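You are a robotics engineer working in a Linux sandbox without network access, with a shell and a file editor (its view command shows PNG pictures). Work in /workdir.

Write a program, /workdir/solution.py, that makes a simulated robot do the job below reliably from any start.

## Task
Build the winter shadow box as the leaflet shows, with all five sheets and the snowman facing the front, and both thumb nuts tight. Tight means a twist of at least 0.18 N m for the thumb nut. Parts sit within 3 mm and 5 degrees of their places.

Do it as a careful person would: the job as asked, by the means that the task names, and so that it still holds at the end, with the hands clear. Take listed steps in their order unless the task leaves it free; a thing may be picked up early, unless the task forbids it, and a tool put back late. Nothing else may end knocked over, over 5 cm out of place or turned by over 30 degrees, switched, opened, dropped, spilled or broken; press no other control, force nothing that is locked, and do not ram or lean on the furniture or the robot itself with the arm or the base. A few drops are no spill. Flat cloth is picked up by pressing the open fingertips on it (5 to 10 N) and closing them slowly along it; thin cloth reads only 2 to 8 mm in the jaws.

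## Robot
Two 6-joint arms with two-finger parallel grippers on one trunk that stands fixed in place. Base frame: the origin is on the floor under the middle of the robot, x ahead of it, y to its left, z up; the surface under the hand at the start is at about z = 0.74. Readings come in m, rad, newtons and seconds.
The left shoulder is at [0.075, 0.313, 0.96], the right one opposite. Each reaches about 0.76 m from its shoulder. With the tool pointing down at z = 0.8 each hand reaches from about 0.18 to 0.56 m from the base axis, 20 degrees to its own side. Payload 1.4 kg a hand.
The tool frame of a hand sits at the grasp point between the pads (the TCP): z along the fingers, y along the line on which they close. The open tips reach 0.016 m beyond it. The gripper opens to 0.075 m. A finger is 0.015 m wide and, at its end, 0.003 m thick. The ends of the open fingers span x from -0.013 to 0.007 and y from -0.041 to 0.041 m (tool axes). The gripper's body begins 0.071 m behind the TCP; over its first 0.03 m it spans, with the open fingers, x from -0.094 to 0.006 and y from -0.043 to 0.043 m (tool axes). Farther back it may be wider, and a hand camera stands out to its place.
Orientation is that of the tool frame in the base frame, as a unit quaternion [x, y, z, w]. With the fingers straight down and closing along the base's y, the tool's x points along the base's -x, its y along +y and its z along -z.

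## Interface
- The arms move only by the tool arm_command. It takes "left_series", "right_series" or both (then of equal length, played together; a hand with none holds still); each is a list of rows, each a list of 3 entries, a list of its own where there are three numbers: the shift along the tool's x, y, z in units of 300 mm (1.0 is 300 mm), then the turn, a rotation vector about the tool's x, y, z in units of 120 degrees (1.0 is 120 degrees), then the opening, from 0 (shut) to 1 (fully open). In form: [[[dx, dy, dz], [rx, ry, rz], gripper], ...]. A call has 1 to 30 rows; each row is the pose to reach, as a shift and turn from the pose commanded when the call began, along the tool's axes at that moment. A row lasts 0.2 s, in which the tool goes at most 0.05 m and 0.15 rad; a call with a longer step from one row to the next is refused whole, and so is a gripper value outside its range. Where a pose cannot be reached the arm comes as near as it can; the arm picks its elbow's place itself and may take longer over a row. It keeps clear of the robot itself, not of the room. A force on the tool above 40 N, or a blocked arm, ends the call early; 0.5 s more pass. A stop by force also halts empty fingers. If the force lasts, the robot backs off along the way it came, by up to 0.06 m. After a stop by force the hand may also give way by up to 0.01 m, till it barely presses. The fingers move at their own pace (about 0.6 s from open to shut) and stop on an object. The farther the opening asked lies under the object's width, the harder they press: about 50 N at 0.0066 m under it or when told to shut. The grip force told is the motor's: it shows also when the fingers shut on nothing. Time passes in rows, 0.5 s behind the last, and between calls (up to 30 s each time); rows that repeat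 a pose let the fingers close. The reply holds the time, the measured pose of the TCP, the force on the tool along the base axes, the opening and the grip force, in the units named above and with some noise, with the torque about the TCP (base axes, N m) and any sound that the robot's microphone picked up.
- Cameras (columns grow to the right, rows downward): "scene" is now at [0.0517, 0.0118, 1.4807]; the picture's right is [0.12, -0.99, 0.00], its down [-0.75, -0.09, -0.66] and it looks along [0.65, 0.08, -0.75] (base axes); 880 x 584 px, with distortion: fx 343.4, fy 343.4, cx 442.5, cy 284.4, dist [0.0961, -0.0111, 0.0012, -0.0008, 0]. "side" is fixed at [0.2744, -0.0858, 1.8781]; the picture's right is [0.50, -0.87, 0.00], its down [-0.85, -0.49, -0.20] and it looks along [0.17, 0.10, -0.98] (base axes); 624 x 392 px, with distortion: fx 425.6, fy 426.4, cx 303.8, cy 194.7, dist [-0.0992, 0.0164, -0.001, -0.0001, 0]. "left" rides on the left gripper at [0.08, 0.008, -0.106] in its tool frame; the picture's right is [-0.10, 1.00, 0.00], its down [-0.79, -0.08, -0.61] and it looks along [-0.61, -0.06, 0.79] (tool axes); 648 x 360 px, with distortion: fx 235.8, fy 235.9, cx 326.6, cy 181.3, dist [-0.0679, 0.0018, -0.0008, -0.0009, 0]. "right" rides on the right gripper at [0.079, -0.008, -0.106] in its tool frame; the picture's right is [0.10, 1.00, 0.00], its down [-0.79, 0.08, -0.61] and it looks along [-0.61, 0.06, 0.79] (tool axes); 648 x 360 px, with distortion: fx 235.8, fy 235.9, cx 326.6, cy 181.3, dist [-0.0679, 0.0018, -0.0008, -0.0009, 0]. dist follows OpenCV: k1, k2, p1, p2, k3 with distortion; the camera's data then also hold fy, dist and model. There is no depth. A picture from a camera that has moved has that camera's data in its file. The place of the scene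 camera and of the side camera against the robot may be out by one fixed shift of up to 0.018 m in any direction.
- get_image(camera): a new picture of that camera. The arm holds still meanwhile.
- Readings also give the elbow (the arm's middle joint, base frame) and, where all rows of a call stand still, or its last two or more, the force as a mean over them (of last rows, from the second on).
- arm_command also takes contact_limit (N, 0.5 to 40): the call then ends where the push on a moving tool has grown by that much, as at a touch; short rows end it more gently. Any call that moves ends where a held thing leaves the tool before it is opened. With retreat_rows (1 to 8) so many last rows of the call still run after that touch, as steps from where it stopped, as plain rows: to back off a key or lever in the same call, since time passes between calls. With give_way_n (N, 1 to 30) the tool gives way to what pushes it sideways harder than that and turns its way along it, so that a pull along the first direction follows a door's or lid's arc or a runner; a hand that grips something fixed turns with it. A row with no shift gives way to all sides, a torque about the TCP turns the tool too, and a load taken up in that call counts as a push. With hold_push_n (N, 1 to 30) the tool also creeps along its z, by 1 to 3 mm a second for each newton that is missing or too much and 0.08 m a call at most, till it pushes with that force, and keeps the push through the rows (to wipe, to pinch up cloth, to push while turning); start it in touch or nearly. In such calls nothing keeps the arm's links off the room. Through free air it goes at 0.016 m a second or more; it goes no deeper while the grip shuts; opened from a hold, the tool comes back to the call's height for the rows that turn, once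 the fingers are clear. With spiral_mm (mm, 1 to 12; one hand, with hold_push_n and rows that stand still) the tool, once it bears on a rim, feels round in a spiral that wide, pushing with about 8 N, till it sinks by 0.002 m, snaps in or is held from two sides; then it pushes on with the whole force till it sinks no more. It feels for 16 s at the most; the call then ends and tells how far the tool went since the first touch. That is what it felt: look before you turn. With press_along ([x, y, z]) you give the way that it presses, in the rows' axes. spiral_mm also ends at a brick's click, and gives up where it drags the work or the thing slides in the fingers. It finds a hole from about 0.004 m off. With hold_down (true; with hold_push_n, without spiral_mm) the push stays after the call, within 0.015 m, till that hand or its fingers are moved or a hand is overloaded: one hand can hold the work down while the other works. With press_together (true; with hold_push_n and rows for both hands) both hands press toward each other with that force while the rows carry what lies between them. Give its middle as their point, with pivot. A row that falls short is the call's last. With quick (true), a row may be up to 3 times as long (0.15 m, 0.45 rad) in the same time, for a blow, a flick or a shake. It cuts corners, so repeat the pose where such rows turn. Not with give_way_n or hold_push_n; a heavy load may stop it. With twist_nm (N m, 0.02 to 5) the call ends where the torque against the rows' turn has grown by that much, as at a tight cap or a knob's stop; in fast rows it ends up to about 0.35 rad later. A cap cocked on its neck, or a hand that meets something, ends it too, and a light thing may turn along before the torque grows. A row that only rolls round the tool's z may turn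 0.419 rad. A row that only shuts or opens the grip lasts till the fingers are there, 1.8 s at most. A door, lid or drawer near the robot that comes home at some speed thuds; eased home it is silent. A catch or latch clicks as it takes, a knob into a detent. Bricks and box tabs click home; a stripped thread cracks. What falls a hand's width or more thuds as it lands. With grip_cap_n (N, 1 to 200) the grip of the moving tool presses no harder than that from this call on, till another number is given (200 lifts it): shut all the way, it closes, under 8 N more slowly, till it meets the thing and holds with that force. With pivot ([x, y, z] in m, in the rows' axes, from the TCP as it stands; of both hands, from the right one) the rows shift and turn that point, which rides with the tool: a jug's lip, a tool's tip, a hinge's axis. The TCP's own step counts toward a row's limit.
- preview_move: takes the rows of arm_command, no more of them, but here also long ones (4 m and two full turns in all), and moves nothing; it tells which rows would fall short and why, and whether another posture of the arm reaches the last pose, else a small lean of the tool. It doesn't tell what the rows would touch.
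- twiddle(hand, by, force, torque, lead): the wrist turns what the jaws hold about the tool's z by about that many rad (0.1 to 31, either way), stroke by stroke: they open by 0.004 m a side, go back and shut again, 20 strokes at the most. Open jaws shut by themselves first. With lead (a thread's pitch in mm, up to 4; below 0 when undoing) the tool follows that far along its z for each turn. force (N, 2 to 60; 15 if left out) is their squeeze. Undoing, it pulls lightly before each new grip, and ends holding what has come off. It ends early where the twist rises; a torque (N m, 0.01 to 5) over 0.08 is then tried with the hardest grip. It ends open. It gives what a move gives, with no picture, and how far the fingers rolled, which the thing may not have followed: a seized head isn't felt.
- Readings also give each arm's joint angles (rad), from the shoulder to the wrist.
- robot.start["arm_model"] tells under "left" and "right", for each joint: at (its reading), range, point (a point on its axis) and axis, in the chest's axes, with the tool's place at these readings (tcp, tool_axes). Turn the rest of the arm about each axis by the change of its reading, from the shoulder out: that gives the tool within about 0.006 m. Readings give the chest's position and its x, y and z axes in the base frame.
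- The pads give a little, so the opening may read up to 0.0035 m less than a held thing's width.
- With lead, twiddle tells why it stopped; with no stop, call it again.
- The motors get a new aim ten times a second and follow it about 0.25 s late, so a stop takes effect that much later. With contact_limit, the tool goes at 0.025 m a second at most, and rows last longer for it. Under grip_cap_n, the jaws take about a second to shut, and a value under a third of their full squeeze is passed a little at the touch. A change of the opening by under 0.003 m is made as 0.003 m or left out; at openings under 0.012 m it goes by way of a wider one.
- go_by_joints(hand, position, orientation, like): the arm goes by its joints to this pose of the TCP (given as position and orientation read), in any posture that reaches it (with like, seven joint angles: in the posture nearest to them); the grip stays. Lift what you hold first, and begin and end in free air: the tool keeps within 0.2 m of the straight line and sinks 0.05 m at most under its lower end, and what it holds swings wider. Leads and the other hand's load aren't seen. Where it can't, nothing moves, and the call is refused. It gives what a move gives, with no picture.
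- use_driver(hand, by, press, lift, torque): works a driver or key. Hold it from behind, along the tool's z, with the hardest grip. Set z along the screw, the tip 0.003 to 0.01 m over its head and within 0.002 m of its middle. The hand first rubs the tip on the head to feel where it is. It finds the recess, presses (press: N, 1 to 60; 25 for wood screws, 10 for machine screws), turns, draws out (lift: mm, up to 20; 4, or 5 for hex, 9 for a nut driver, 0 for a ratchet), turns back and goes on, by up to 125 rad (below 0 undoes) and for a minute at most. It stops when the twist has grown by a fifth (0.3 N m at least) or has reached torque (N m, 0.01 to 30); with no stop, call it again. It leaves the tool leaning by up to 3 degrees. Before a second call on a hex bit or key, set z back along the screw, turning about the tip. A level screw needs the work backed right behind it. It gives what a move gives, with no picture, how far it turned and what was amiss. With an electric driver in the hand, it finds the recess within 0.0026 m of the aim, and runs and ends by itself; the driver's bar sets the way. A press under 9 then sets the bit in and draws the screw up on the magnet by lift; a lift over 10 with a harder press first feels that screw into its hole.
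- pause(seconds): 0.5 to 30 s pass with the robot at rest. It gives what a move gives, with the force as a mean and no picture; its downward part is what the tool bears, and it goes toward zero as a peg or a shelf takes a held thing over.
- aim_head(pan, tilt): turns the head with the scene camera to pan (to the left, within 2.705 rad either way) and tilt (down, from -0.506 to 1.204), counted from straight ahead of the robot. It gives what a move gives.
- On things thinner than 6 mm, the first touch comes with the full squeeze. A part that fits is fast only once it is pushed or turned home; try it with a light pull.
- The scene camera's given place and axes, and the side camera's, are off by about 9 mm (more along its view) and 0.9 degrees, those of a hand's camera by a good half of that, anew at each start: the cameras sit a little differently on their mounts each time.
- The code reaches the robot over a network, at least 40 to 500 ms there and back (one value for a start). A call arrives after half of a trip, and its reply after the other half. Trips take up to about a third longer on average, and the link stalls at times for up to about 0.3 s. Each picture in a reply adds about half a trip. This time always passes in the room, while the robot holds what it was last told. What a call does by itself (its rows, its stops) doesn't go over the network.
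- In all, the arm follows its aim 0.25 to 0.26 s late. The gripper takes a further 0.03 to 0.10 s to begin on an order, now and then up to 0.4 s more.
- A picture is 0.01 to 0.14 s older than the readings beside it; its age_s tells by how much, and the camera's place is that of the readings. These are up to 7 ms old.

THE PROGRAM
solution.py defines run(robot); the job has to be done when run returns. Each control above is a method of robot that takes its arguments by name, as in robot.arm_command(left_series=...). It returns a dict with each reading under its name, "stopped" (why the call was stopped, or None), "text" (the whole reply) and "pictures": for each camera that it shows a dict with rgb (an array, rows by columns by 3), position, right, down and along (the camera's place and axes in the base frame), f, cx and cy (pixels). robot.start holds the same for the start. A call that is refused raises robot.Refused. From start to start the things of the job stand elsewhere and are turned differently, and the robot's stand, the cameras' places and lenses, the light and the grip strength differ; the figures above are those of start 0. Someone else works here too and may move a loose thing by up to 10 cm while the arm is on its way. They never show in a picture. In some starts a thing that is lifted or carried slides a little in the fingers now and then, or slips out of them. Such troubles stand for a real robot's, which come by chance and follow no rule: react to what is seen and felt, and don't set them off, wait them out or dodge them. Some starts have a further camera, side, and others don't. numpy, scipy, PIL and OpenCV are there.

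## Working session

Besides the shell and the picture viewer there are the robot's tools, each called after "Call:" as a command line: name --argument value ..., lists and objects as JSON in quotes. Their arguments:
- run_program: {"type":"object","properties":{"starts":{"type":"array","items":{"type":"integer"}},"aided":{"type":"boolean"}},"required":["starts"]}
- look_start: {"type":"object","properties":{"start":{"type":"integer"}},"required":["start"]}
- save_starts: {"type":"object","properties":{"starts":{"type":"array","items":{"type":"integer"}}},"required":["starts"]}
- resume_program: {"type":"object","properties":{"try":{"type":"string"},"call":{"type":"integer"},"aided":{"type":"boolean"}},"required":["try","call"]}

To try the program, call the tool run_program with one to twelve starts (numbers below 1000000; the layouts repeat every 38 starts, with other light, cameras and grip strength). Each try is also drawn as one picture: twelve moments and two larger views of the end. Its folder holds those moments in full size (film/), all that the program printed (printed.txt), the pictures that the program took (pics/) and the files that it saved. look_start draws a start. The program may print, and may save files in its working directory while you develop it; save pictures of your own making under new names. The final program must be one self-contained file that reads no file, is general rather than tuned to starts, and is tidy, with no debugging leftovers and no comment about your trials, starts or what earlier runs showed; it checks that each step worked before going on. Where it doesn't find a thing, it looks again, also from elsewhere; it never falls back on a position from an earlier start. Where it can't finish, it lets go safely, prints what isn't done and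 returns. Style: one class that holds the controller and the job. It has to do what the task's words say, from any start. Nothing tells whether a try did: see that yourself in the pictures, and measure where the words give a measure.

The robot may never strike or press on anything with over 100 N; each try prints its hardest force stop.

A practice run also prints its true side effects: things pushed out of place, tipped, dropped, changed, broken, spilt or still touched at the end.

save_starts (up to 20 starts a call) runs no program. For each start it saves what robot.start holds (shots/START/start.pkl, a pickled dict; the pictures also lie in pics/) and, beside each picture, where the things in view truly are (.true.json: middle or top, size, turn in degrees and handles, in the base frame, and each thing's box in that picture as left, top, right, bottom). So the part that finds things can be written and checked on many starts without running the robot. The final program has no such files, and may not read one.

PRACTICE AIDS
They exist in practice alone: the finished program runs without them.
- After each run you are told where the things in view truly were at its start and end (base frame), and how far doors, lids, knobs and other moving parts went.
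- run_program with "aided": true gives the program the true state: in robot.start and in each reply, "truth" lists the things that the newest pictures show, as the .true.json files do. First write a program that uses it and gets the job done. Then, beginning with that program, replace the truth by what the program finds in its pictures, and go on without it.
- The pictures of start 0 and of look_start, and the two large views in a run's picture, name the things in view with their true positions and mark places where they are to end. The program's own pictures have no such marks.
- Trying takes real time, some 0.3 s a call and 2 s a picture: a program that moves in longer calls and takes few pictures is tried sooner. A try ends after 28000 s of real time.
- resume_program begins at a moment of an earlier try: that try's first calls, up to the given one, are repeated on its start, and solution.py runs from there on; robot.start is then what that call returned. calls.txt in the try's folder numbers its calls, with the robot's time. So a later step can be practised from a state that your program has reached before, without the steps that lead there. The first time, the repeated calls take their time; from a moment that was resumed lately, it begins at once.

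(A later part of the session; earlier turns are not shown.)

Call:
run_program --starts '[400,402,403,404,405,406,407,408,409,410,411,412]' --aided true

```text
start 400: the program ran to its end; ended at 399 s after 221 calls; force stops 0; side effects: none; picture: runs/064_start400/film.png
truly, at the start (base frame, m): night sky sheet middle [0.482, 0.223, 0.799], turned -90.0 degrees; village sheet middle [0.617, 0.223, 0.799], turned -90.0 degrees; fir wood sheet middle [0.437, 0.223, 0.799], turned -90.0 degrees; snowdrift sheet middle [0.572, 0.223, 0.799], turned -90.0 degrees; front arch sheet middle [0.527, 0.223, 0.799], turned -90.0 degrees; shadow box roof middle [0.585, -0.24, 0.764], turned -90.0 degrees; wooden snowman figure middle [0.342, -0.282, 0.752], turned 83.0 degrees; wooden fir figure middle [0.436, -0.387, 0.77], turned 21.0 degrees; thumb nut middle [0.487, -0.197, 0.755], turned -64.0 degrees; thumb nut middle [0.452, -0.256, 0.755], turned 13.0 degrees
truly, at the end (base frame, m): night sky sheet middle [0.448, -0.015, 0.811], turned -90.0 degrees; village sheet middle [0.427, -0.014, 0.811], turned -90.0 degrees; fir wood sheet middle [0.363, 0.221, 0.779], turned -90.0 degrees; snowdrift sheet middle [0.444, 0.221, 0.799], turned -90.0 degrees; front arch sheet middle [0.406, 0.222, 0.799], turned -90.0 degrees; shadow box roof middle [0.463, -0.241, 0.764], turned -90.0 degrees; wooden snowman figure middle [0.295, -0.157, 0.778], turned -107.0 degrees; wooden fir figure middle [0.306, -0.353, 0.779], turned 102.0 degrees; thumb nut middle [0.364, -0.198, 0.755], turned -64.0 degrees; thumb nut middle [0.329, -0.257, 0.755], turned 13.0 degrees; shadow box frame middle [0.388, -0.014, 0.815], turned -90.0 degrees; shadow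 box board middle [0.402, -0.013, 0.751], turned -90.0 degrees
Not done fir wood [([0.363, 0.221, 0.779], -90, 55)]
=== end call 221 clock 399.1 cpu 40

start 402: the program ran to its end; ended at 298 s after 155 calls; force stops 0; side effects: none; picture: runs/064_start402/film.png
truly, at the start (base frame, m): night sky sheet middle [0.532, 0.223, 0.799], turned -90.0 degrees; village sheet middle [0.667, 0.223, 0.799], turned -90.0 degrees; fir wood sheet middle [0.487, 0.223, 0.799], turned -90.0 degrees; snowdrift sheet middle [0.622, 0.223, 0.799], turned -90.0 degrees; front arch sheet middle [0.577, 0.223, 0.799], turned -90.0 degrees; shadow box roof middle [0.64, -0.32, 0.764], turned -59.0 degrees; wooden snowman figure middle [0.477, -0.162, 0.778], turned -151.0 degrees; wooden fir figure middle [0.392, -0.367, 0.752], turned 36.0 degrees; thumb nut middle [0.522, -0.152, 0.755], turned 90.0 degrees; thumb nut middle [0.487, -0.212, 0.755], turned 90.0 degrees; shadow box frame middle [0.563, -0.012, 0.815], turned -90.0 degrees; shadow box board middle [0.577, -0.012, 0.751], turned -90.0 degrees
truly, at the end (base frame, m): night sky sheet middle [0.457, -0.012, 0.811], turned -90.0 degrees; village sheet middle [0.565, 0.222, 0.748], turned -90.0 degrees; fir wood sheet middle [0.322, 0.223, 0.799], turned -90.0 degrees; snowdrift sheet middle [0.457, 0.223, 0.799], turned -90.0 degrees; front arch sheet middle [0.412, 0.223, 0.799], turned -90.0 degrees; shadow box roof middle [0.48, -0.319, 0.764], turned -58.0 degrees; wooden snowman figure middle [0.314, -0.162, 0.778], turned -151.0 degrees; wooden fir figure middle [0.312, -0.353, 0.779], turned 94.0 degrees; thumb nut middle [0.359, -0.152, 0.755], turned 90.0 degrees; thumb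 nut middle [0.325, -0.212, 0.755], turned 90.0 degrees; shadow box frame middle [0.397, -0.012, 0.815], turned -90.0 degrees; shadow box board middle [0.412, -0.012, 0.751], turned -90.0 degrees
DBG d2 8 Not done village [([0.565, 0.222, 0.748], -90, 97)]
=== end call 155 clock 297.6 cpu 28

start 403: the program ran to its end; ended at 269 s after 141 calls; force stops 0; side effects: none; picture: runs/064_start403/film.png
truly, at the start (base frame, m): night sky sheet middle [0.482, 0.173, 0.799], turned -90.0 degrees; village sheet middle [0.617, 0.173, 0.799], turned -90.0 degrees; fir wood sheet middle [0.437, 0.173, 0.799], turned -90.0 degrees; snowdrift sheet middle [0.572, 0.173, 0.799], turned -90.0 degrees; front arch sheet middle [0.527, 0.173, 0.799], turned -90.0 degrees; shadow box roof middle [0.596, -0.332, 0.764], turned -77.0 degrees; wooden snowman figure middle [0.492, -0.343, 0.778], turned -82.0 degrees; wooden fir figure middle [0.352, -0.035, 0.753], turned -102.0 degrees; thumb nut middle [0.467, -0.268, 0.755], turned 164.0 degrees; thumb nut middle [0.439, -0.314, 0.755], turned 93.0 degrees
truly, at the end (base frame, m): night sky sheet middle [0.331, 0.178, 0.804], turned -90.0 degrees; village sheet middle [0.49, 0.172, 0.799], turned -90.0 degrees; fir wood sheet middle [0.306, 0.173, 0.799], turned -90.0 degrees; snowdrift sheet middle [0.445, 0.172, 0.799], turned -90.0 degrees; front arch sheet middle [0.4, 0.172, 0.799], turned -90.0 degrees; shadow box roof middle [0.47, -0.332, 0.764], turned -77.0 degrees; wooden snowman figure middle [0.365, -0.343, 0.778], turned -82.0 degrees; wooden fir figure middle [0.291, -0.403, 0.779], turned -163.0 degrees; thumb nut middle [0.34, -0.268, 0.755], turned 164.0 degrees; thumb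 nut middle [0.313, -0.314, 0.755], turned 93.0 degrees; shadow box frame middle [0.384, -0.063, 0.815], turned -90.0 degrees; shadow box board middle [0.398, -0.062, 0.751], turned -90.0 degrees
DBG d2 52 Not done night sky [([0.331, 0.178, 0.804], -90, 30)]
=== end call 141 clock 269.2 cpu 28

start 404: the program ran to its end; ended at 391 s after 227 calls; force stops 0; side effects: none; picture: runs/064_start404/film.png
truly, at the start (base frame, m): night sky sheet middle [0.532, 0.223, 0.799], turned -90.0 degrees; village sheet middle [0.667, 0.223, 0.799], turned -90.0 degrees; fir wood sheet middle [0.487, 0.223, 0.799], turned -90.0 degrees; snowdrift sheet middle [0.622, 0.223, 0.799], turned -90.0 degrees; front arch sheet middle [0.577, 0.223, 0.799], turned -90.0 degrees; shadow box roof middle [0.635, -0.24, 0.764], turned -90.0 degrees; wooden snowman figure middle [0.527, -0.386, 0.769], turned 62.0 degrees; wooden fir figure middle [0.385, -0.2, 0.752], turned -116.0 degrees; thumb nut middle [0.533, -0.163, 0.755], turned -91.0 degrees; thumb nut middle [0.487, -0.212, 0.755], turned 90.0 degrees
truly, at the end (base frame, m): night sky sheet middle [0.447, -0.014, 0.811], turned -90.0 degrees; village sheet middle [0.427, -0.014, 0.811], turned -90.0 degrees; fir wood sheet middle [0.407, -0.014, 0.811], turned -90.0 degrees; snowdrift sheet middle [0.491, 0.217, 0.765], turned -1.0 degrees; front arch sheet middle [0.403, 0.221, 0.799], turned -90.0 degrees; shadow box roof middle [0.463, -0.241, 0.764], turned -90.0 degrees; wooden snowman figure middle [0.336, -0.351, 0.778], turned -86.0 degrees; wooden fir figure middle [0.293, -0.276, 0.779], turned 75.0 degrees; thumb nut middle [0.359, -0.164, 0.755], turned -91.0 degrees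; thumb nut middle [0.314, -0.213, 0.755], turned 90.0 degrees; shadow box frame middle [0.387, -0.014, 0.815], turned -90.0 degrees; shadow box board middle [0.402, -0.013, 0.751], turned -90.0 degrees
DBG d2 1 Not done snowdrift [([0.491, 0.217, 0.765], -1, 90)]
=== end call 227 clock 391.3 cpu 32

start 405: the program ran to its end; ended at 442 s after 239 calls; force stops 0; side effects: none; picture: runs/064_start405/film.png
truly, at the start (base frame, m): night sky sheet middle [0.482, 0.273, 0.799], turned -90.0 degrees; village sheet middle [0.617, 0.273, 0.799], turned -90.0 degrees; fir wood sheet middle [0.437, 0.273, 0.799], turned -90.0 degrees; snowdrift sheet middle [0.572, 0.273, 0.799], turned -90.0 degrees; front arch sheet middle [0.527, 0.273, 0.799], turned -90.0 degrees; shadow box roof middle [0.593, -0.268, 0.764], turned -106.0 degrees; wooden snowman figure middle [0.408, -0.381, 0.752], turned -177.0 degrees; wooden fir figure middle [0.335, -0.201, 0.753], turned -40.0 degrees; thumb nut middle [0.472, -0.081, 0.755], turned 104.0 degrees; thumb nut middle [0.437, -0.162, 0.755], turned 90.0 degrees; shadow box frame middle [0.513, 0.038, 0.815], turned -90.0 degrees; shadow box board middle [0.527, 0.038, 0.751], turned -90.0 degrees
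truly, at the end (base frame, m): night sky sheet middle [0.443, 0.037, 0.811], turned -90.0 degrees; village sheet middle [0.423, 0.037, 0.811], turned -90.0 degrees; fir wood sheet middle [0.41, 0.046, 0.882], turned -91.0 degrees; snowdrift sheet middle [0.443, 0.271, 0.799], turned -90.0 degrees; front arch sheet middle [0.398, 0.271, 0.799], turned -90.0 degrees; shadow box roof middle [0.468, -0.269, 0.764], turned -106.0 degrees; wooden snowman figure middle [0.322, -0.303, 0.778], turned 2.0 degrees; wooden fir figure middle [0.353, -0.225, 0.779], turned -45.0 degrees; thumb nut middle [0.345, -0.082, 0.755], turned 104.0 degrees; thumb nut middle [0.31, -0.163, 0.755], turned 90.0 degrees; shadow box frame middle [0.383, 0.037, 0.815], turned -90.0 degrees; shadow box board middle [0.398, 0.037, 0.751], turned -90.0 degrees
DBG d2 3 Not done fir wood [([0.41, 0.046, 0.882], -91, 39)]
=== end call 239 clock 441.8 cpu 36

start 406: the program ran to its end; ended at 412 s after 208 calls; force stops 0; side effects: none; picture: runs/064_start406/film.png
truly, at the start (base frame, m): night sky sheet middle [0.482, 0.373, 0.799], turned -90.0 degrees; village sheet middle [0.617, 0.373, 0.799], turned -90.0 degrees; fir wood sheet middle [0.437, 0.373, 0.799], turned -90.0 degrees; snowdrift sheet middle [0.572, 0.373, 0.799], turned -90.0 degrees; front arch sheet middle [0.527, 0.373, 0.799], turned -90.0 degrees; shadow box roof middle [0.585, -0.09, 0.764], turned -90.0 degrees; wooden snowman figure middle [0.461, -0.22, 0.778], turned -41.0 degrees; wooden fir figure middle [0.382, 0.037, 0.77], turned 159.0 degrees; thumb nut middle [0.461, -0.034, 0.755], turned -51.0 degrees; thumb nut middle [0.418, -0.105, 0.755], turned -71.0 degrees
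truly, at the end (base frame, m): night sky sheet middle [0.443, 0.137, 0.811], turned -90.0 degrees; village sheet middle [0.423, 0.137, 0.811], turned -90.0 degrees; fir wood sheet middle [0.402, 0.137, 0.811], turned -90.0 degrees; snowdrift sheet middle [0.42, 0.306, 0.805], turned -89.0 degrees; front arch sheet middle [0.393, 0.372, 0.799], turned -90.0 degrees; shadow box roof middle [0.46, -0.09, 0.764], turned -89.0 degrees; wooden snowman figure middle [0.336, -0.203, 0.778], turned -90.0 degrees; wooden fir figure middle [0.35, -0.101, 0.779], turned -170.0 degrees; thumb nut middle [0.335, -0.035, 0.755], turned -51.0 degrees; thumb nut middle [0.293, -0.106, 0.755], turned -70.0 degrees; shadow box frame middle [0.383, 0.137, 0.815], turned -90.0 degrees; shadow box board middle [0.398, 0.138, 0.751], turned -90.0 degrees
DBG d2 2 Not done snowdrift [([0.42, 0.306, 0.805], -89, 36)]
=== end call 208 clock 411.5 cpu 37

start 407: the program ran to its end; ended at 516 s after 241 calls; force stops 0; side effects: none; picture: runs/064_start407/film.png
truly, at the start (base frame, m): night sky sheet middle [0.482, 0.323, 0.799], turned -90.0 degrees; village sheet middle [0.617, 0.323, 0.799], turned -90.0 degrees; fir wood sheet middle [0.437, 0.323, 0.799], turned -90.0 degrees; snowdrift sheet middle [0.572, 0.323, 0.799], turned -90.0 degrees; front arch sheet middle [0.527, 0.323, 0.799], turned -90.0 degrees; shadow box roof middle [0.573, -0.221, 0.764], turned 102.0 degrees; wooden snowman figure middle [0.429, -0.031, 0.778], turned 69.0 degrees; wooden fir figure middle [0.418, -0.286, 0.77], turned 169.0 degrees; thumb nut middle [0.472, -0.052, 0.755], turned 90.0 degrees; thumb nut middle [0.45, -0.15, 0.755], turned 76.0 degrees
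truly, at the end (base frame, m): night sky sheet middle [0.442, 0.089, 0.811], turned -90.0 degrees; village sheet middle [0.423, 0.089, 0.811], turned -90.0 degrees; fir wood sheet middle [0.402, 0.088, 0.811], turned -90.0 degrees; snowdrift sheet middle [0.383, 0.088, 0.811], turned -90.0 degrees; front arch sheet middle [0.397, 0.302, 0.799], turned -90.0 degrees; shadow box roof middle [0.448, -0.22, 0.764], turned 102.0 degrees; wooden snowman figure middle [0.29, -0.087, 0.778], turned 112.0 degrees; wooden fir figure middle [0.287, -0.255, 0.779], turned 81.0 degrees; thumb nut middle [0.344, -0.052, 0.755], turned 90.0 degrees; thumb nut middle [0.324, -0.15, 0.755], turned 77.0 degrees; shadow box frame middle [0.382, 0.088, 0.815], turned -90.0 degrees; shadow box board middle [0.397, 0.088, 0.751], turned -90.0 degrees
DBG d2 1 Not done front arch [([0.397, 0.302, 0.799], -90, 0)]
=== end call 241 clock 515.8 cpu 41

start 408: the program ran to its end; ended at 356 s after 176 calls; force stops 0; side effects: none; picture: runs/064_start408/film.png
truly, at the start (base frame, m): night sky sheet middle [0.482, 0.273, 0.799], turned -90.0 degrees; village sheet middle [0.617, 0.273, 0.799], turned -90.0 degrees; fir wood sheet middle [0.437, 0.273, 0.799], turned -90.0 degrees; snowdrift sheet middle [0.572, 0.273, 0.799], turned -90.0 degrees; front arch sheet middle [0.527, 0.273, 0.799], turned -90.0 degrees; shadow box roof middle [0.6, -0.211, 0.764], turned -72.0 degrees; wooden snowman figure middle [0.467, -0.263, 0.778], turned 9.0 degrees; wooden fir figure middle [0.426, -0.215, 0.779], turned 47.0 degrees; thumb nut middle [0.472, -0.102, 0.755], turned 90.0 degrees; thumb nut middle [0.421, -0.121, 0.755], turned -63.0 degrees
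truly, at the end (base frame, m): night sky sheet middle [0.435, 0.038, 0.811], turned -90.0 degrees; village sheet middle [0.376, 0.038, 0.793], turned 91.0 degrees; fir wood sheet middle [0.3, 0.274, 0.799], turned -90.0 degrees; snowdrift sheet middle [0.435, 0.273, 0.799], turned -90.0 degrees; front arch sheet middle [0.39, 0.273, 0.799], turned -90.0 degrees; shadow box roof middle [0.467, -0.21, 0.764], turned -72.0 degrees; wooden snowman figure middle [0.334, -0.262, 0.778], turned 9.0 degrees; wooden fir figure middle [0.292, -0.214, 0.779], turned 48.0 degrees; thumb nut middle [0.337, -0.101, 0.755], turned 90.0 degrees; thumb nut middle [0.286, -0.12, 0.755], turned -63.0 degrees; shadow box frame middle [0.375, 0.038, 0.815], turned -90.0 degrees; shadow box board middle [0.39, 0.039, 0.751], turned -90.0 degrees
Starting over: the night sky sheet sticks in its slot
DBG d2 1 Not done village [([0.376, 0.038, 0.793], 91, 88)]
=== end call 176 clock 356.0 cpu 34

start 409: the program ran to its end; ended at 307 s after 132 calls; force stops 0; side effects: none; picture: runs/064_start409/film.png
truly, at the start (base frame, m): night sky sheet middle [0.532, 0.223, 0.799], turned -90.0 degrees; village sheet middle [0.667, 0.223, 0.799], turned -90.0 degrees; fir wood sheet middle [0.487, 0.223, 0.799], turned -90.0 degrees; snowdrift sheet middle [0.622, 0.223, 0.799], turned -90.0 degrees; front arch sheet middle [0.577, 0.223, 0.799], turned -90.0 degrees; shadow box roof middle [0.635, -0.24, 0.764], turned -90.0 degrees; wooden snowman figure middle [0.389, -0.252, 0.752], turned 61.0 degrees; wooden fir figure middle [0.461, -0.157, 0.779], turned -149.0 degrees; thumb nut middle [0.516, -0.167, 0.755], turned 135.0 degrees; thumb nut middle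 [0.487, -0.212, 0.755], turned 90.0 degrees
truly, at the end (base frame, m): night sky sheet middle [0.366, 0.224, 0.799], turned -91.0 degrees; village sheet middle [0.501, 0.223, 0.799], turned -90.0 degrees; fir wood sheet middle [0.321, 0.224, 0.799], turned -90.0 degrees; snowdrift sheet middle [0.456, 0.223, 0.799], turned -90.0 degrees; front arch sheet middle [0.411, 0.223, 0.799], turned -90.0 degrees; shadow box roof middle [0.471, -0.239, 0.764], turned -90.0 degrees; wooden snowman figure middle [0.305, -0.309, 0.778], turned 90.0 degrees; wooden fir figure middle [0.296, -0.156, 0.779], turned -148.0 degrees; thumb nut middle [0.351, -0.166, 0.755], turned 135.0 degrees; thumb nut middle [0.322, -0.211, 0.755], turned 90.0 degrees; shadow box frame middle [0.395, -0.011, 0.815], turned -90.0 degrees; shadow box board middle [0.41, -0.011, 0.751], turned -90.0 degrees
DBG d2 7 Not done night sky [([0.366, 0.224, 0.799], -91, 0)]
=== end call 132 clock 306.7 cpu 28

start 410: the program ran to its end; ended at 472 s after 240 calls; force stops 0; side effects: none; picture: runs/064_start410/film.png
truly, at the start (base frame, m): night sky sheet middle [0.482, 0.323, 0.799], turned -90.0 degrees; village sheet middle [0.617, 0.323, 0.799], turned -90.0 degrees; fir wood sheet middle [0.437, 0.323, 0.799], turned -90.0 degrees; snowdrift sheet middle [0.572, 0.323, 0.799], turned -90.0 degrees; front arch sheet middle [0.527, 0.323, 0.799], turned -90.0 degrees; shadow box roof middle [0.585, -0.14, 0.764], turned -90.0 degrees; wooden snowman figure middle [0.334, -0.172, 0.752], turned -83.0 degrees; wooden fir figure middle [0.479, -0.1, 0.779], turned 173.0 degrees; thumb nut middle [0.472, -0.028, 0.755], turned -4.0 degrees; thumb nut middle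 [0.455, -0.154, 0.755], turned 58.0 degrees
truly, at the end (base frame, m): night sky sheet middle [0.442, 0.088, 0.811], turned -89.0 degrees; village sheet middle [0.422, 0.088, 0.811], turned -90.0 degrees; fir wood sheet middle [0.402, 0.088, 0.811], turned -89.0 degrees; snowdrift sheet middle [0.416, 0.323, 0.804], turned -90.0 degrees; front arch sheet middle [0.391, 0.323, 0.799], turned -90.0 degrees; shadow box roof middle [0.459, -0.139, 0.764], turned -89.0 degrees; wooden snowman figure middle [0.318, -0.253, 0.778], turned -89.0 degrees; wooden fir figure middle [0.352, -0.1, 0.779], turned 174.0 degrees; thumb nut middle [0.344, -0.028, 0.755], turned -3.0 degrees; thumb nut middle [0.329, -0.155, 0.755], turned 59.0 degrees; shadow box frame middle [0.382, 0.088, 0.815], turned -90.0 degrees; shadow box board middle [0.397, 0.088, 0.751], turned -90.0 degrees
DBG d2 3 Not done snowdrift [([0.416, 0.323, 0.804], -90, 30)]
=== end call 240 clock 471.9 cpu 41

start 411: the program ran to its end; ended at 458 s after 257 calls; force stops 0; side effects: none; picture: runs/064_start411/film.png
truly, at the start (base frame, m): night sky sheet middle [0.532, 0.223, 0.799], turned -90.0 degrees; village sheet middle [0.667, 0.223, 0.799], turned -90.0 degrees; fir wood sheet middle [0.487, 0.223, 0.799], turned -90.0 degrees; snowdrift sheet middle [0.622, 0.223, 0.799], turned -90.0 degrees; front arch sheet middle [0.577, 0.223, 0.799], turned -90.0 degrees; shadow box roof middle [0.635, -0.24, 0.764], turned -90.0 degrees; wooden snowman figure middle [0.467, -0.386, 0.769], turned 159.0 degrees; wooden fir figure middle [0.371, -0.027, 0.752], turned 139.0 degrees; thumb nut middle [0.522, -0.152, 0.755], turned 90.0 degrees; thumb nut middle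 [0.47, -0.187, 0.755], turned 174.0 degrees
truly, at the end (base frame, m): night sky sheet middle [0.445, -0.017, 0.811], turned -90.0 degrees; village sheet middle [0.425, -0.016, 0.811], turned -90.0 degrees; fir wood sheet middle [0.406, -0.016, 0.811], turned -90.0 degrees; snowdrift sheet middle [0.385, -0.016, 0.811], turned -90.0 degrees; front arch sheet middle [0.282, 0.075, 0.757], turned -91.0 degrees; shadow box roof middle [0.462, -0.243, 0.764], turned -90.0 degrees; wooden snowman figure middle [0.29, -0.355, 0.778], turned -92.0 degrees; wooden fir figure middle [0.306, -0.265, 0.779], turned 131.0 degrees; thumb nut middle [0.347, -0.155, 0.755], turned 90.0 degrees; thumb nut middle [0.296, -0.19, 0.755], turned 174.0 degrees; shadow box frame middle [0.385, -0.016, 0.815], turned -90.0 degrees; shadow box board middle [0.4, -0.015, 0.751], turned -90.0 degrees
DBG d2 2 Not done front arch [([0.282, 0.075, 0.757], -91, 108)]
=== end call 257 clock 458.3 cpu 37

start 412: the program ran to its end; ended at 410 s after 234 calls; force stops 0; side effects: none; picture: runs/064_start412/film.png
truly, at the start (base frame, m): night sky sheet middle [0.482, 0.373, 0.799], turned -90.0 degrees; village sheet middle [0.617, 0.373, 0.799], turned -90.0 degrees; fir wood sheet middle [0.437, 0.373, 0.799], turned -90.0 degrees; snowdrift sheet middle [0.572, 0.373, 0.799], turned -90.0 degrees; front arch sheet middle [0.527, 0.373, 0.799], turned -90.0 degrees; shadow box roof middle [0.585, -0.09, 0.764], turned -90.0 degrees; wooden snowman figure middle [0.485, -0.154, 0.778], turned -177.0 degrees; wooden fir figure middle [0.323, -0.101, 0.752], turned 93.0 degrees; thumb nut middle [0.485, -0.043, 0.755], turned -23.0 degrees; thumb nut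 middle [0.437, -0.062, 0.755], turned 90.0 degrees
truly, at the end (base frame, m): night sky sheet middle [0.455, 0.137, 0.811], turned -89.0 degrees; village sheet middle [0.435, 0.137, 0.811], turned -90.0 degrees; fir wood sheet middle [0.415, 0.137, 0.811], turned -90.0 degrees; snowdrift sheet middle [0.395, 0.137, 0.811], turned -90.0 degrees; front arch sheet middle [0.599, 0.419, 0.747], turned -76.0 degrees; shadow box roof middle [0.472, -0.09, 0.764], turned -89.0 degrees; wooden snowman figure middle [0.373, -0.155, 0.778], turned -175.0 degrees; wooden fir figure middle [0.31, -0.204, 0.779], turned 23.0 degrees; thumb nut middle [0.371, -0.044, 0.755], turned -23.0 degrees; thumb nut middle [0.324, -0.063, 0.755], turned 91.0 degrees; shadow box frame middle [0.395, 0.137, 0.815], turned -90.0 degrees; shadow box board middle [0.409, 0.138, 0.751], turned -90.0 degrees
DBG d2 5 Not done front arch [([0.599, 0.419, 0.747], -76, 95)]
=== end call 234 clock 409.5 cpu 36
```

```bash
cd /workdir && cat > t100.py <<'E'
from lib import *
import sys
runs=sys.argv[1].split(','); rows=[]
for r in runs:
    n=len(pickle.load(open(f'runs/{r}/rec.pkl','rb'))[0])
    ims=[]
    for k in (n-3,n-2,n-1):
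        im=cv2.resize(from_pic(r,k)[1].rgb,(540,300)); cv2.putText(im,r[-3:],(5,20),0,.7,(255,0,0),2); ims.append(im)
    rows.append(np.hstack(ims))
save('a',np.vstack(rows))
E
python3 t100.py 064_start400,064_start402,064_start403,064_start404,064_start405; ./lg 064_start408 | grep -n -B25 -A12 "sticks" | cut -c1-200
```

```text
42-[85 p24] sight right 0.15 0.87 564 [ 0.6  0.2  0.3  1.3 -3.2 -0.9]
43-[88 p25] sight scene 0.07 0.8 761 [ 6.6  6.9  6.4  4.9 -4.3 13.7]
44-find roof scene [(0.99, 0.74, 0.77, False), (0.48, 0.4, 0.37, False)]
45-find snowman scene [(0.46, 0.75, 1.0, False)]
46-find fir scene [(0.64, 0.74, 1.0, False)]
47-find first nut scene [(0.81, 0.95, 1.0, False)]
48-find second nut scene [(0.79, 0.92, 1.0, False)]
49-sits night sky [-91. 235. -12.] 
50-plan night sky 0.37 left 0.022 [60.  0. 21.] yaw -90 pitch 25 yaw -90 pitch 25
51-[91 p26] refit night sky 0.96 68 [ 0.1 -0.1  0.8] TRUE [ 0.5  0.1 -0.8] yaw -180 vs -0.1 tilt 0 vs 0
52-approach [ 0.  -0.3  0.9]
53-[93 p27] refit night sky 0.97 68 [-0.4  1.   0.3] TRUE [ 0.9  0.1 -0.3] yaw -180 vs -0.0 tilt 0 vs 1
54-approach [1.  0.1 1.6]
55-at grasp [ 0.6 -1.   1.5  4.4 -0.9 -3.5]
56-gripped 0.0029 [ 0.7 -0.3  1.8  2.  -0.3 -1.3]
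57-[99 p28] sight left 0.0 0.87 255 [-0.3 -0.6  0.4 -5.9  0.5 -3.7]
58-[100 p29] sight scene 0.07 0.79 747 [ 6.8  6.9  6.   3.5 -5.5 13.8]
59-held night sky  0.92 119 [-0.9 -0.1  1.8 -3.  -4.5 -1.7] TRUE [-0.1 -0.7 -1.5] yaw -180 vs -0.5 tilt 1 vs 1
60-hover [ -1.    0.2 106.4  -1.1   7.6   1.1]
61-lowered [-0.1 -1.2 78.  -0.4  4.  -2.2]
62-lowered [ 0.3 -0.9 56.2 -1.  -0.4 -0.2]
63-lowered [ 0.3 -0.5 32.8 -4.1 -4.4  0.9]
64-lowered [-0.2 -1.   7.8 -8.4 -6.  -0.3]
65-lowered [-0.5 -0.4  6.7 -5.2 -3.2 -0.2]
66-lowered [-1.4  0.3  5.  -2.6  0.9 -1.2]
67:Starting over: the night sky sheet sticks in its slot
68-[115 p30] sight left 0.0 0.94 51 [ -2.   -3.    2.9 -28.7  -5.6  -3.2]
69-[116 p31] sight scene 0.07 0.8 747 [ 6.5  6.8  6.4  5.5 -3.9 14.8]
70-held night sky  0.73 118 [ 1.4  0.1 -3.7  3.5 45.7 -5.4] TRUE [ 0.1  1.  -3.7] yaw -180 vs -0.5 tilt 1 vs 3
71-hover [-1.6  0.9 20.   2.7  0.9  0.9]
72-lowered [  0.   -3.1  16.9 -12.   -2.5   5.2]
73-[129 p32] sight left 0.0 0.87 412 [-0.5  0.6 -0.7  0.5  1.9 -2.2]
74-shows night sky 0.77 78 [46.  50.7 53.3] TRUE [-0.6 -0.5  0.5] yaw -180 vs 0.1 tilt 5 vs 5
75-[131 p33] sight left 0.0 0.91 186 [-0.5 -0.8  0.4 -4.   2.9 -2.8]
76-shows night sky 0.85 94 [36.5 40.3 53.5] TRUE [-0.5 -0.6  0.3] yaw -180 vs 0.0 tilt 5 vs 5
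77-sits night sky [-90.7 233.5 -12.1] TRUE [-0.5 -0.6  0.3] yaw -180 vs 0.0 tilt 5 vs 5
78-plan night sky 0.91 left 0.022 [60.  0. 21.] yaw -90 pitch 35 yaw -90 pitch 35
79-[134 p34] refit night sky 0.99 68 [-0.3 -0.4  0.7] TRUE [ 0.5 -0.2 -0.4] yaw -180 vs 0.1 tilt 5 vs 4
```

View /workdir/v/a.png

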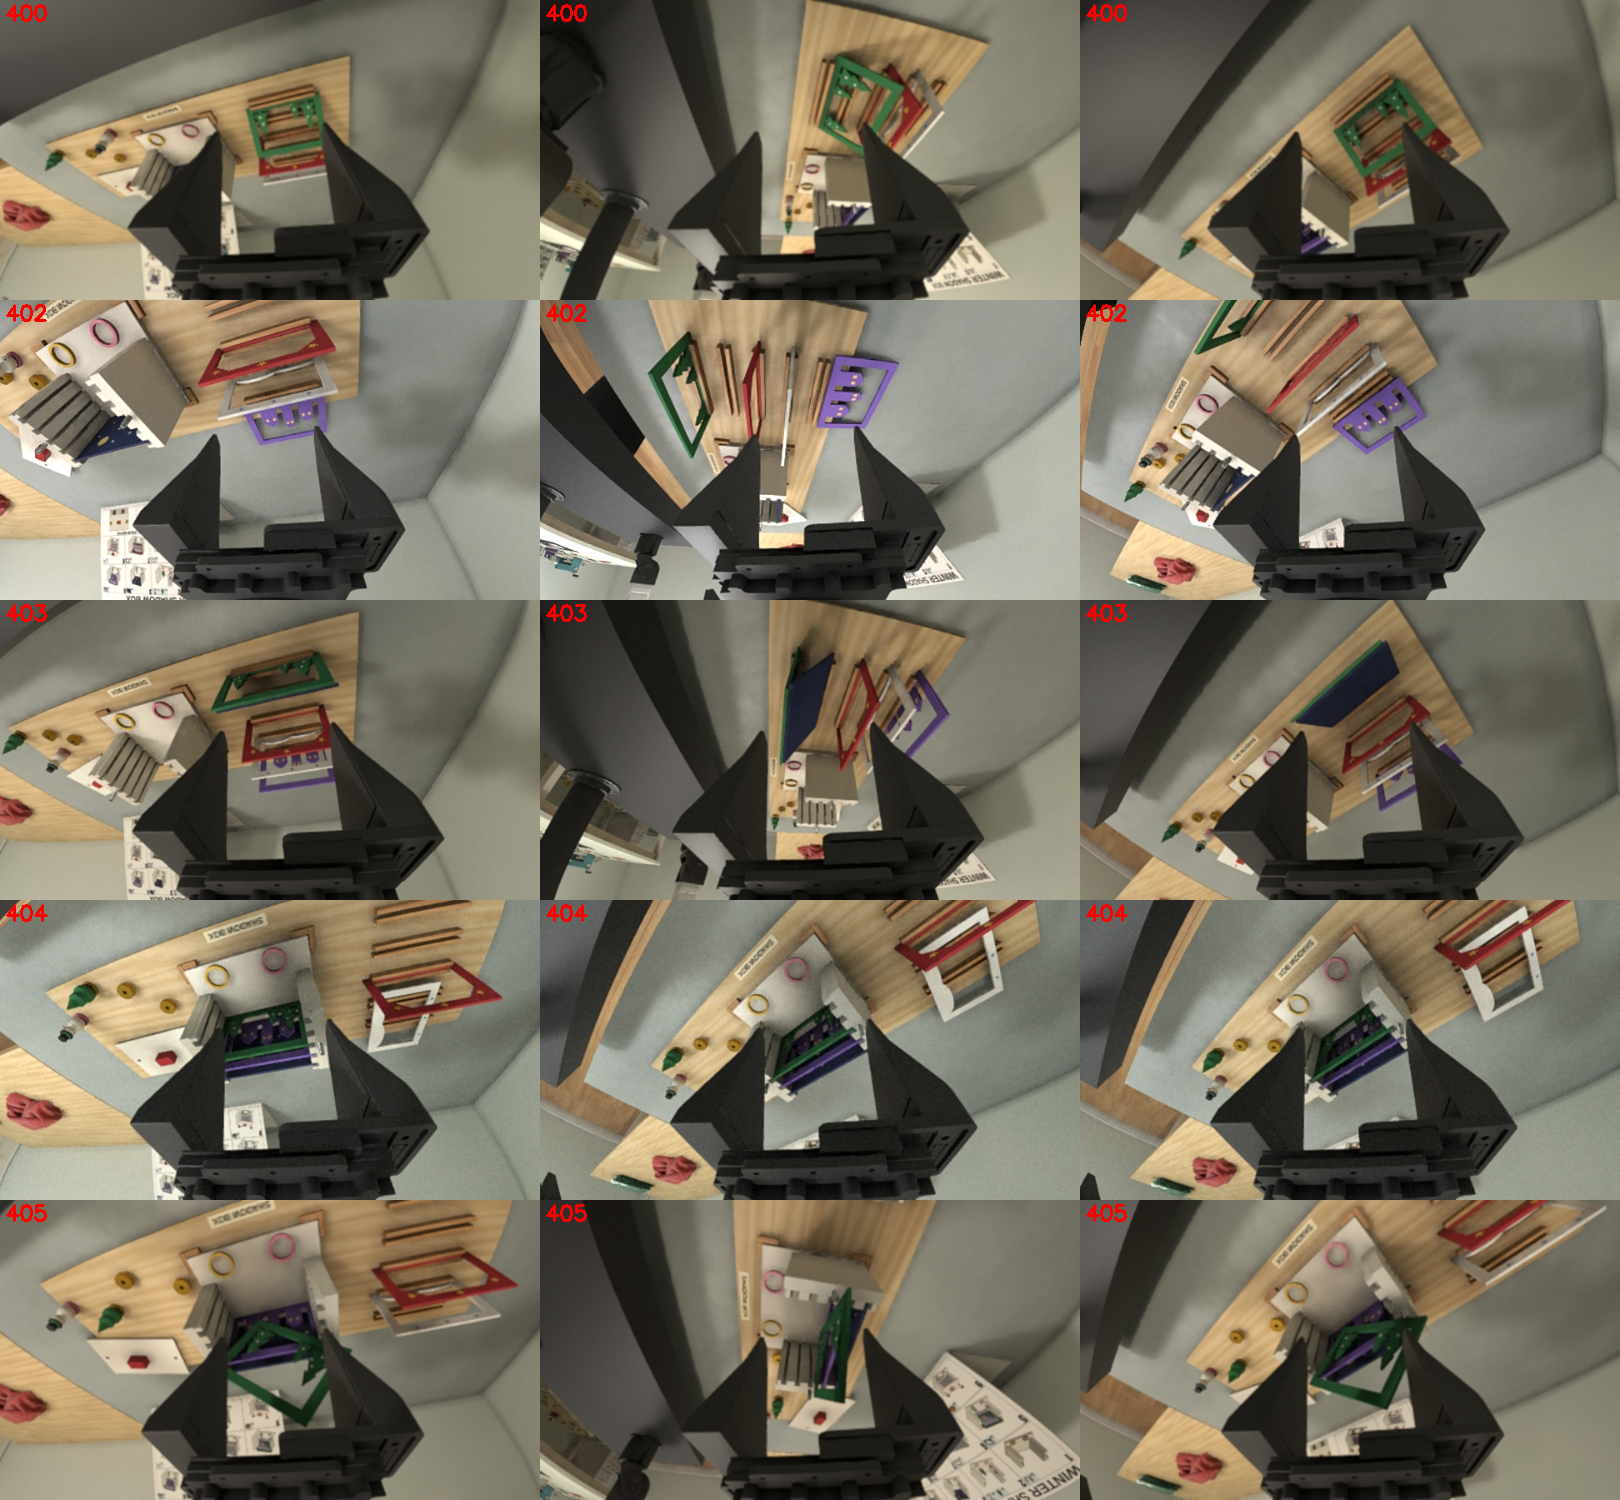

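```bash
cd /workdir && python3 t100.py 064_start406,064_start408,064_start410,064_start411,064_start412; ./lg 064_start408 | sed -n '79,100p' | cut -c1-200; grep -h DROP runs/064*/log.txt | sed 's/.*DROP/DROP/'
```

```text
[134 p34] refit night sky 0.99 68 [-0.3 -0.4  0.7] TRUE [ 0.5 -0.2 -0.4] yaw -180 vs 0.1 tilt 5 vs 4
approach [-0.8  0.1  0.1]
[136 p35] refit night sky 0.75 68 [0.1 0.1 0.7] TRUE [ 0.   0.6 -0.5] yaw -180 vs -0.0 tilt 5 vs 5
approach [ 1.  -0.4  0.8]
at grasp [ 0.8 -1.   0.4 -2.2 -0.8  0.8]
gripped 0.0032 [ 0.8 -3.4  1.7  8.3 -2.4 -8.4]
[142 p36] sight left 0.0 0.86 252 [-0.3 -0.1 -0.2 -1.7  0.6 -2.7]
[143 p37] sight scene 0.07 0.81 751 [ 6.8  6.7  6.4  5.3 -5.8 15.1]
held night sky  0.9 119 [-2.6  0.1 -2.6 -4.3 16.  -2.4] TRUE [-0.3  0.2 -1.3] yaw -180 vs -0.1 tilt 1 vs 1
hover [  0.1   0.1 107.9   5.6  -0.4   0.2]
lowered [-0.   1.  82.2  4.4 -0.   0.2]
lowered [-0.3  1.3 53.3  4.8  4.1 -0.3]
lowered [-0.2  1.3 24.4  5.   2.6  0.7]
lowered [-0.6  0.7  0.9  1.2  3.   3.8]
[156 p38] sight left 0.0 0.87 315 [ 1.2  0.2 -0.   1.9 -5.6  1.5]
refit night sky 1.0 26 [-0.  -0.  -0.1] TRUE [-0.   0.   0.1] yaw -180 vs 0.1 tilt 0 vs 0
sits night sky [-0.   0.1  0. ] TRUE [-0.  -0.1  0. ] yaw -180 vs 0.1 tilt 0 vs 0
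sits night sky [-0.  0.  0.] TRUE [0. 0. 0.] yaw -180 vs 0.0 tilt 0 vs 0

=== before call 156 clock 316.8 cpu 32
sits village [ 64. 235. -12.] TRUE [1. 0. 0.] yaw -180 vs 0.0 tilt 0 vs 0
plan village 0.61 left 0.022 [40.  0. 21.] yaw -90 pitch 25 yaw -90 pitch 25
DROP fir wood at [-72.5 233.2 143.5]
DROP village at [109.3 236.3 137.6]
DROP night sky at [-27.9 240.7 130.7]
DROP snowdrift at [  9.2  38.1 180.4]
DROP fir wood at [ 22.   19.9 183.2]
DROP snowdrift at [ 42.2  81.3 165.7]
DROP front arch at [ 20.7 140.3 173.1]
DROP village at [ 37.8  18.5 181.5]
DROP night sky at [-26.7 232.1 174.6]
DROP snowdrift at [ 64.  232.3 125.6]
DROP front arch at [-18.5  65.  186. ]
DROP front arch at [124.3 204.9 194.4]
```

View /workdir/v/a.png

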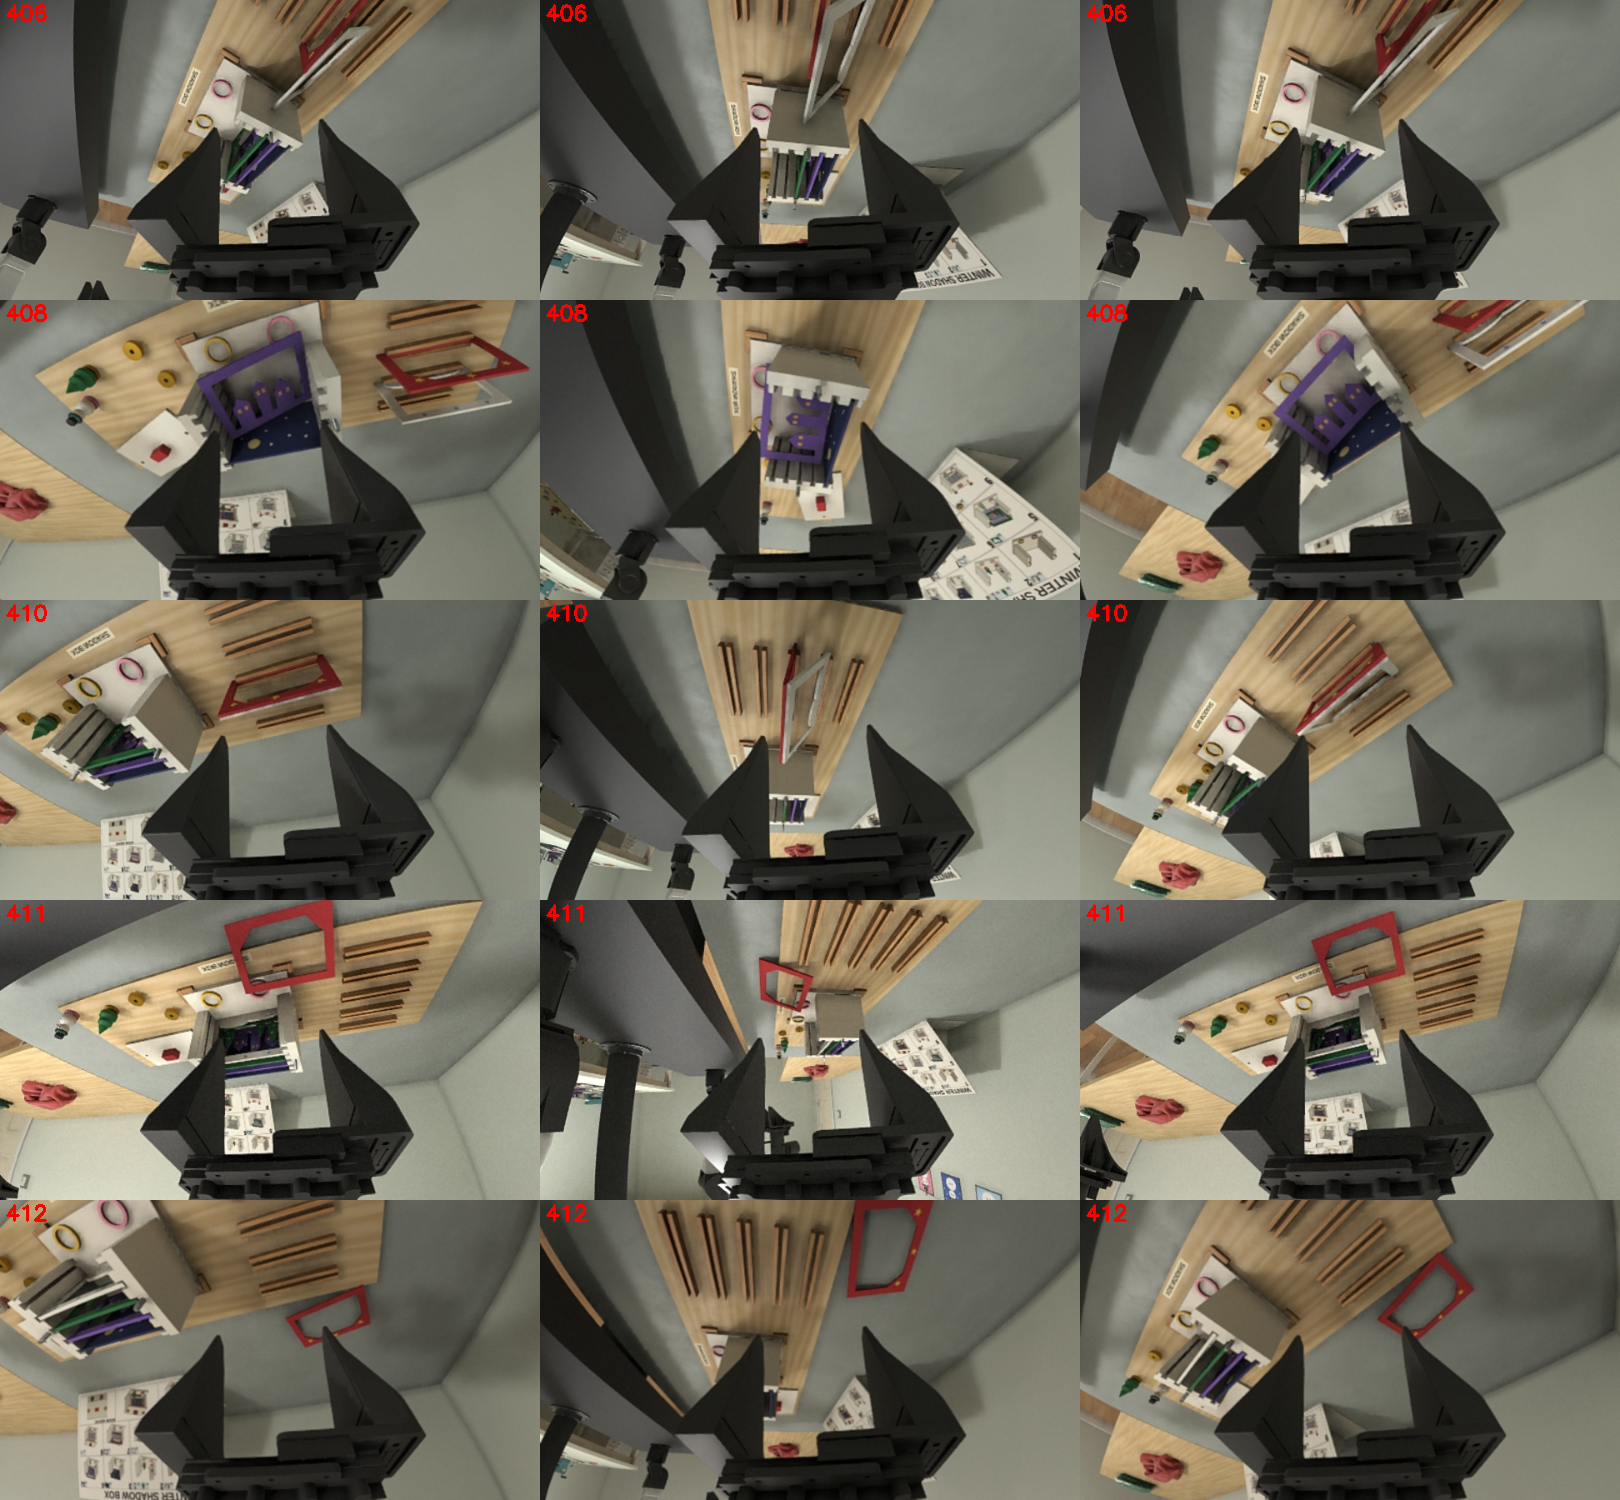

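```bash
cd /workdir && cp -r src /tmp/src_bak9 && cat > t101.py <<'E'
from lib import *
import io,contextlib
data={}
for r in ['063_start401']+['064_start%d'%s for s in (400,402,403,404,405,406,407,408,409,410,411,412)]:
    rec=pickle.load(open(f'runs/{r}/rec.pkl','rb'))[0]; n=len(rec)
    log=open(f'runs/{r}/log.txt').read(); import re
    name=re.search(r'Not done ([a-z ]+) \[',log).group(1)
    views=[]
    for k in range(n-4,n):
        b,v=from_pic(r,k)
        with contextlib.redirect_stdout(io.StringIO()): ok=b.sight_box(v)
        v.pose=inv(b.box)@v.pose; v.ok=ok; views.append(v)
    for v in views: v.pose=b.box@v.pose
    call=int(re.search(r'=== dropped call (\d+)',log).group(1))
    last=pickle.load(open(f'runs/{r}/state_{call}.pkl','rb'))['things'][name].pose
    tr=[t for k in range(n-4,n) for t in rec[k][3] if name in t['name']][-1]
    data[r]=dict(name=name,views=views,state=b.pack(),last=last,truth=tr,call=call)
    print(r,name,call,[v.ok for v in views],last[:3,3],tr['centre'],tr['yaw'],tr['tilt'])
    from_pic.__defaults__[0].clear()
pickle.dump(data,open('/tmp/fallen.pkl','wb'))
print(tr)
rows=[]
for r in ('064_start404','064_start406','064_start410','064_start403'):
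    d=data[r]; rows.append(np.hstack([cv2.resize(np.dstack([colour_maps(v)[SHEET_COLOURS[d['name']]]*255]*3).astype(np.uint8),(480,280)) for v in d['views']]))
    rows.append(np.hstack([cv2.resize(v.rgb,(480,280)) for v in d['views']]))
save('a',np.vstack(rows[:6]))
E
python3 t101.py
```

```text
063_start401 night sky 138 [True, True, True, True] [-0.   0.2  0.1] [0.341, 0.183, 0.804] -90.0 30
064_start400 fir wood 212 [True, True, False, False] [-0.1  0.2  0.1] [0.363, 0.221, 0.779] -90.0 55
064_start402 village 146 [True, True, True, True] [0.1 0.2 0.1] [0.565, 0.222, 0.748] -90.0 97
064_start403 night sky 133 [True, True, True, True] [-0.   0.2  0.1] [0.331, 0.178, 0.804] -90.0 30
064_start404 snowdrift 218 [True, True, True, True] [0.  0.  0.2] [0.491, 0.217, 0.765] -1.0 90
064_start405 fir wood 230 [True, True, True, True] [0.  0.  0.2] [0.41, 0.046, 0.882] -91.0 39
064_start406 snowdrift 199 [True, True, True, True] [0.  0.1 0.2] [0.42, 0.306, 0.805] -89.0 36
064_start407 front arch 232 [True, True, True, True] [0.  0.1 0.2] [0.397, 0.302, 0.799] -90.0 0
064_start408 village 167 [True, True, True, True] [0.  0.  0.2] [0.376, 0.038, 0.793] 91.0 88
064_start409 night sky 123 [True, True, True, True] [-0.   0.2  0.2] [0.366, 0.224, 0.799] -91.0 0
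064_start410 snowdrift 231 [True, True, True, True] [0.1 0.2 0.1] [0.416, 0.323, 0.804] -90.0 30
064_start411 front arch 248 [True, True, True, True] [-0.   0.1  0.2] [0.282, 0.075, 0.757] -91.0 108
064_start412 front arch 225 [True, True, True, True] [0.1 0.2 0.2] [0.599, 0.419, 0.747] -76.0 95
{'name': 'front arch sheet', 'centre': [0.599, 0.419, 0.747], 'size': [0.14, 0.004, 0.1], 'yaw': -76.0, 'tilt': 95, 'foot_top_z': [0.74, 0.753]}
```

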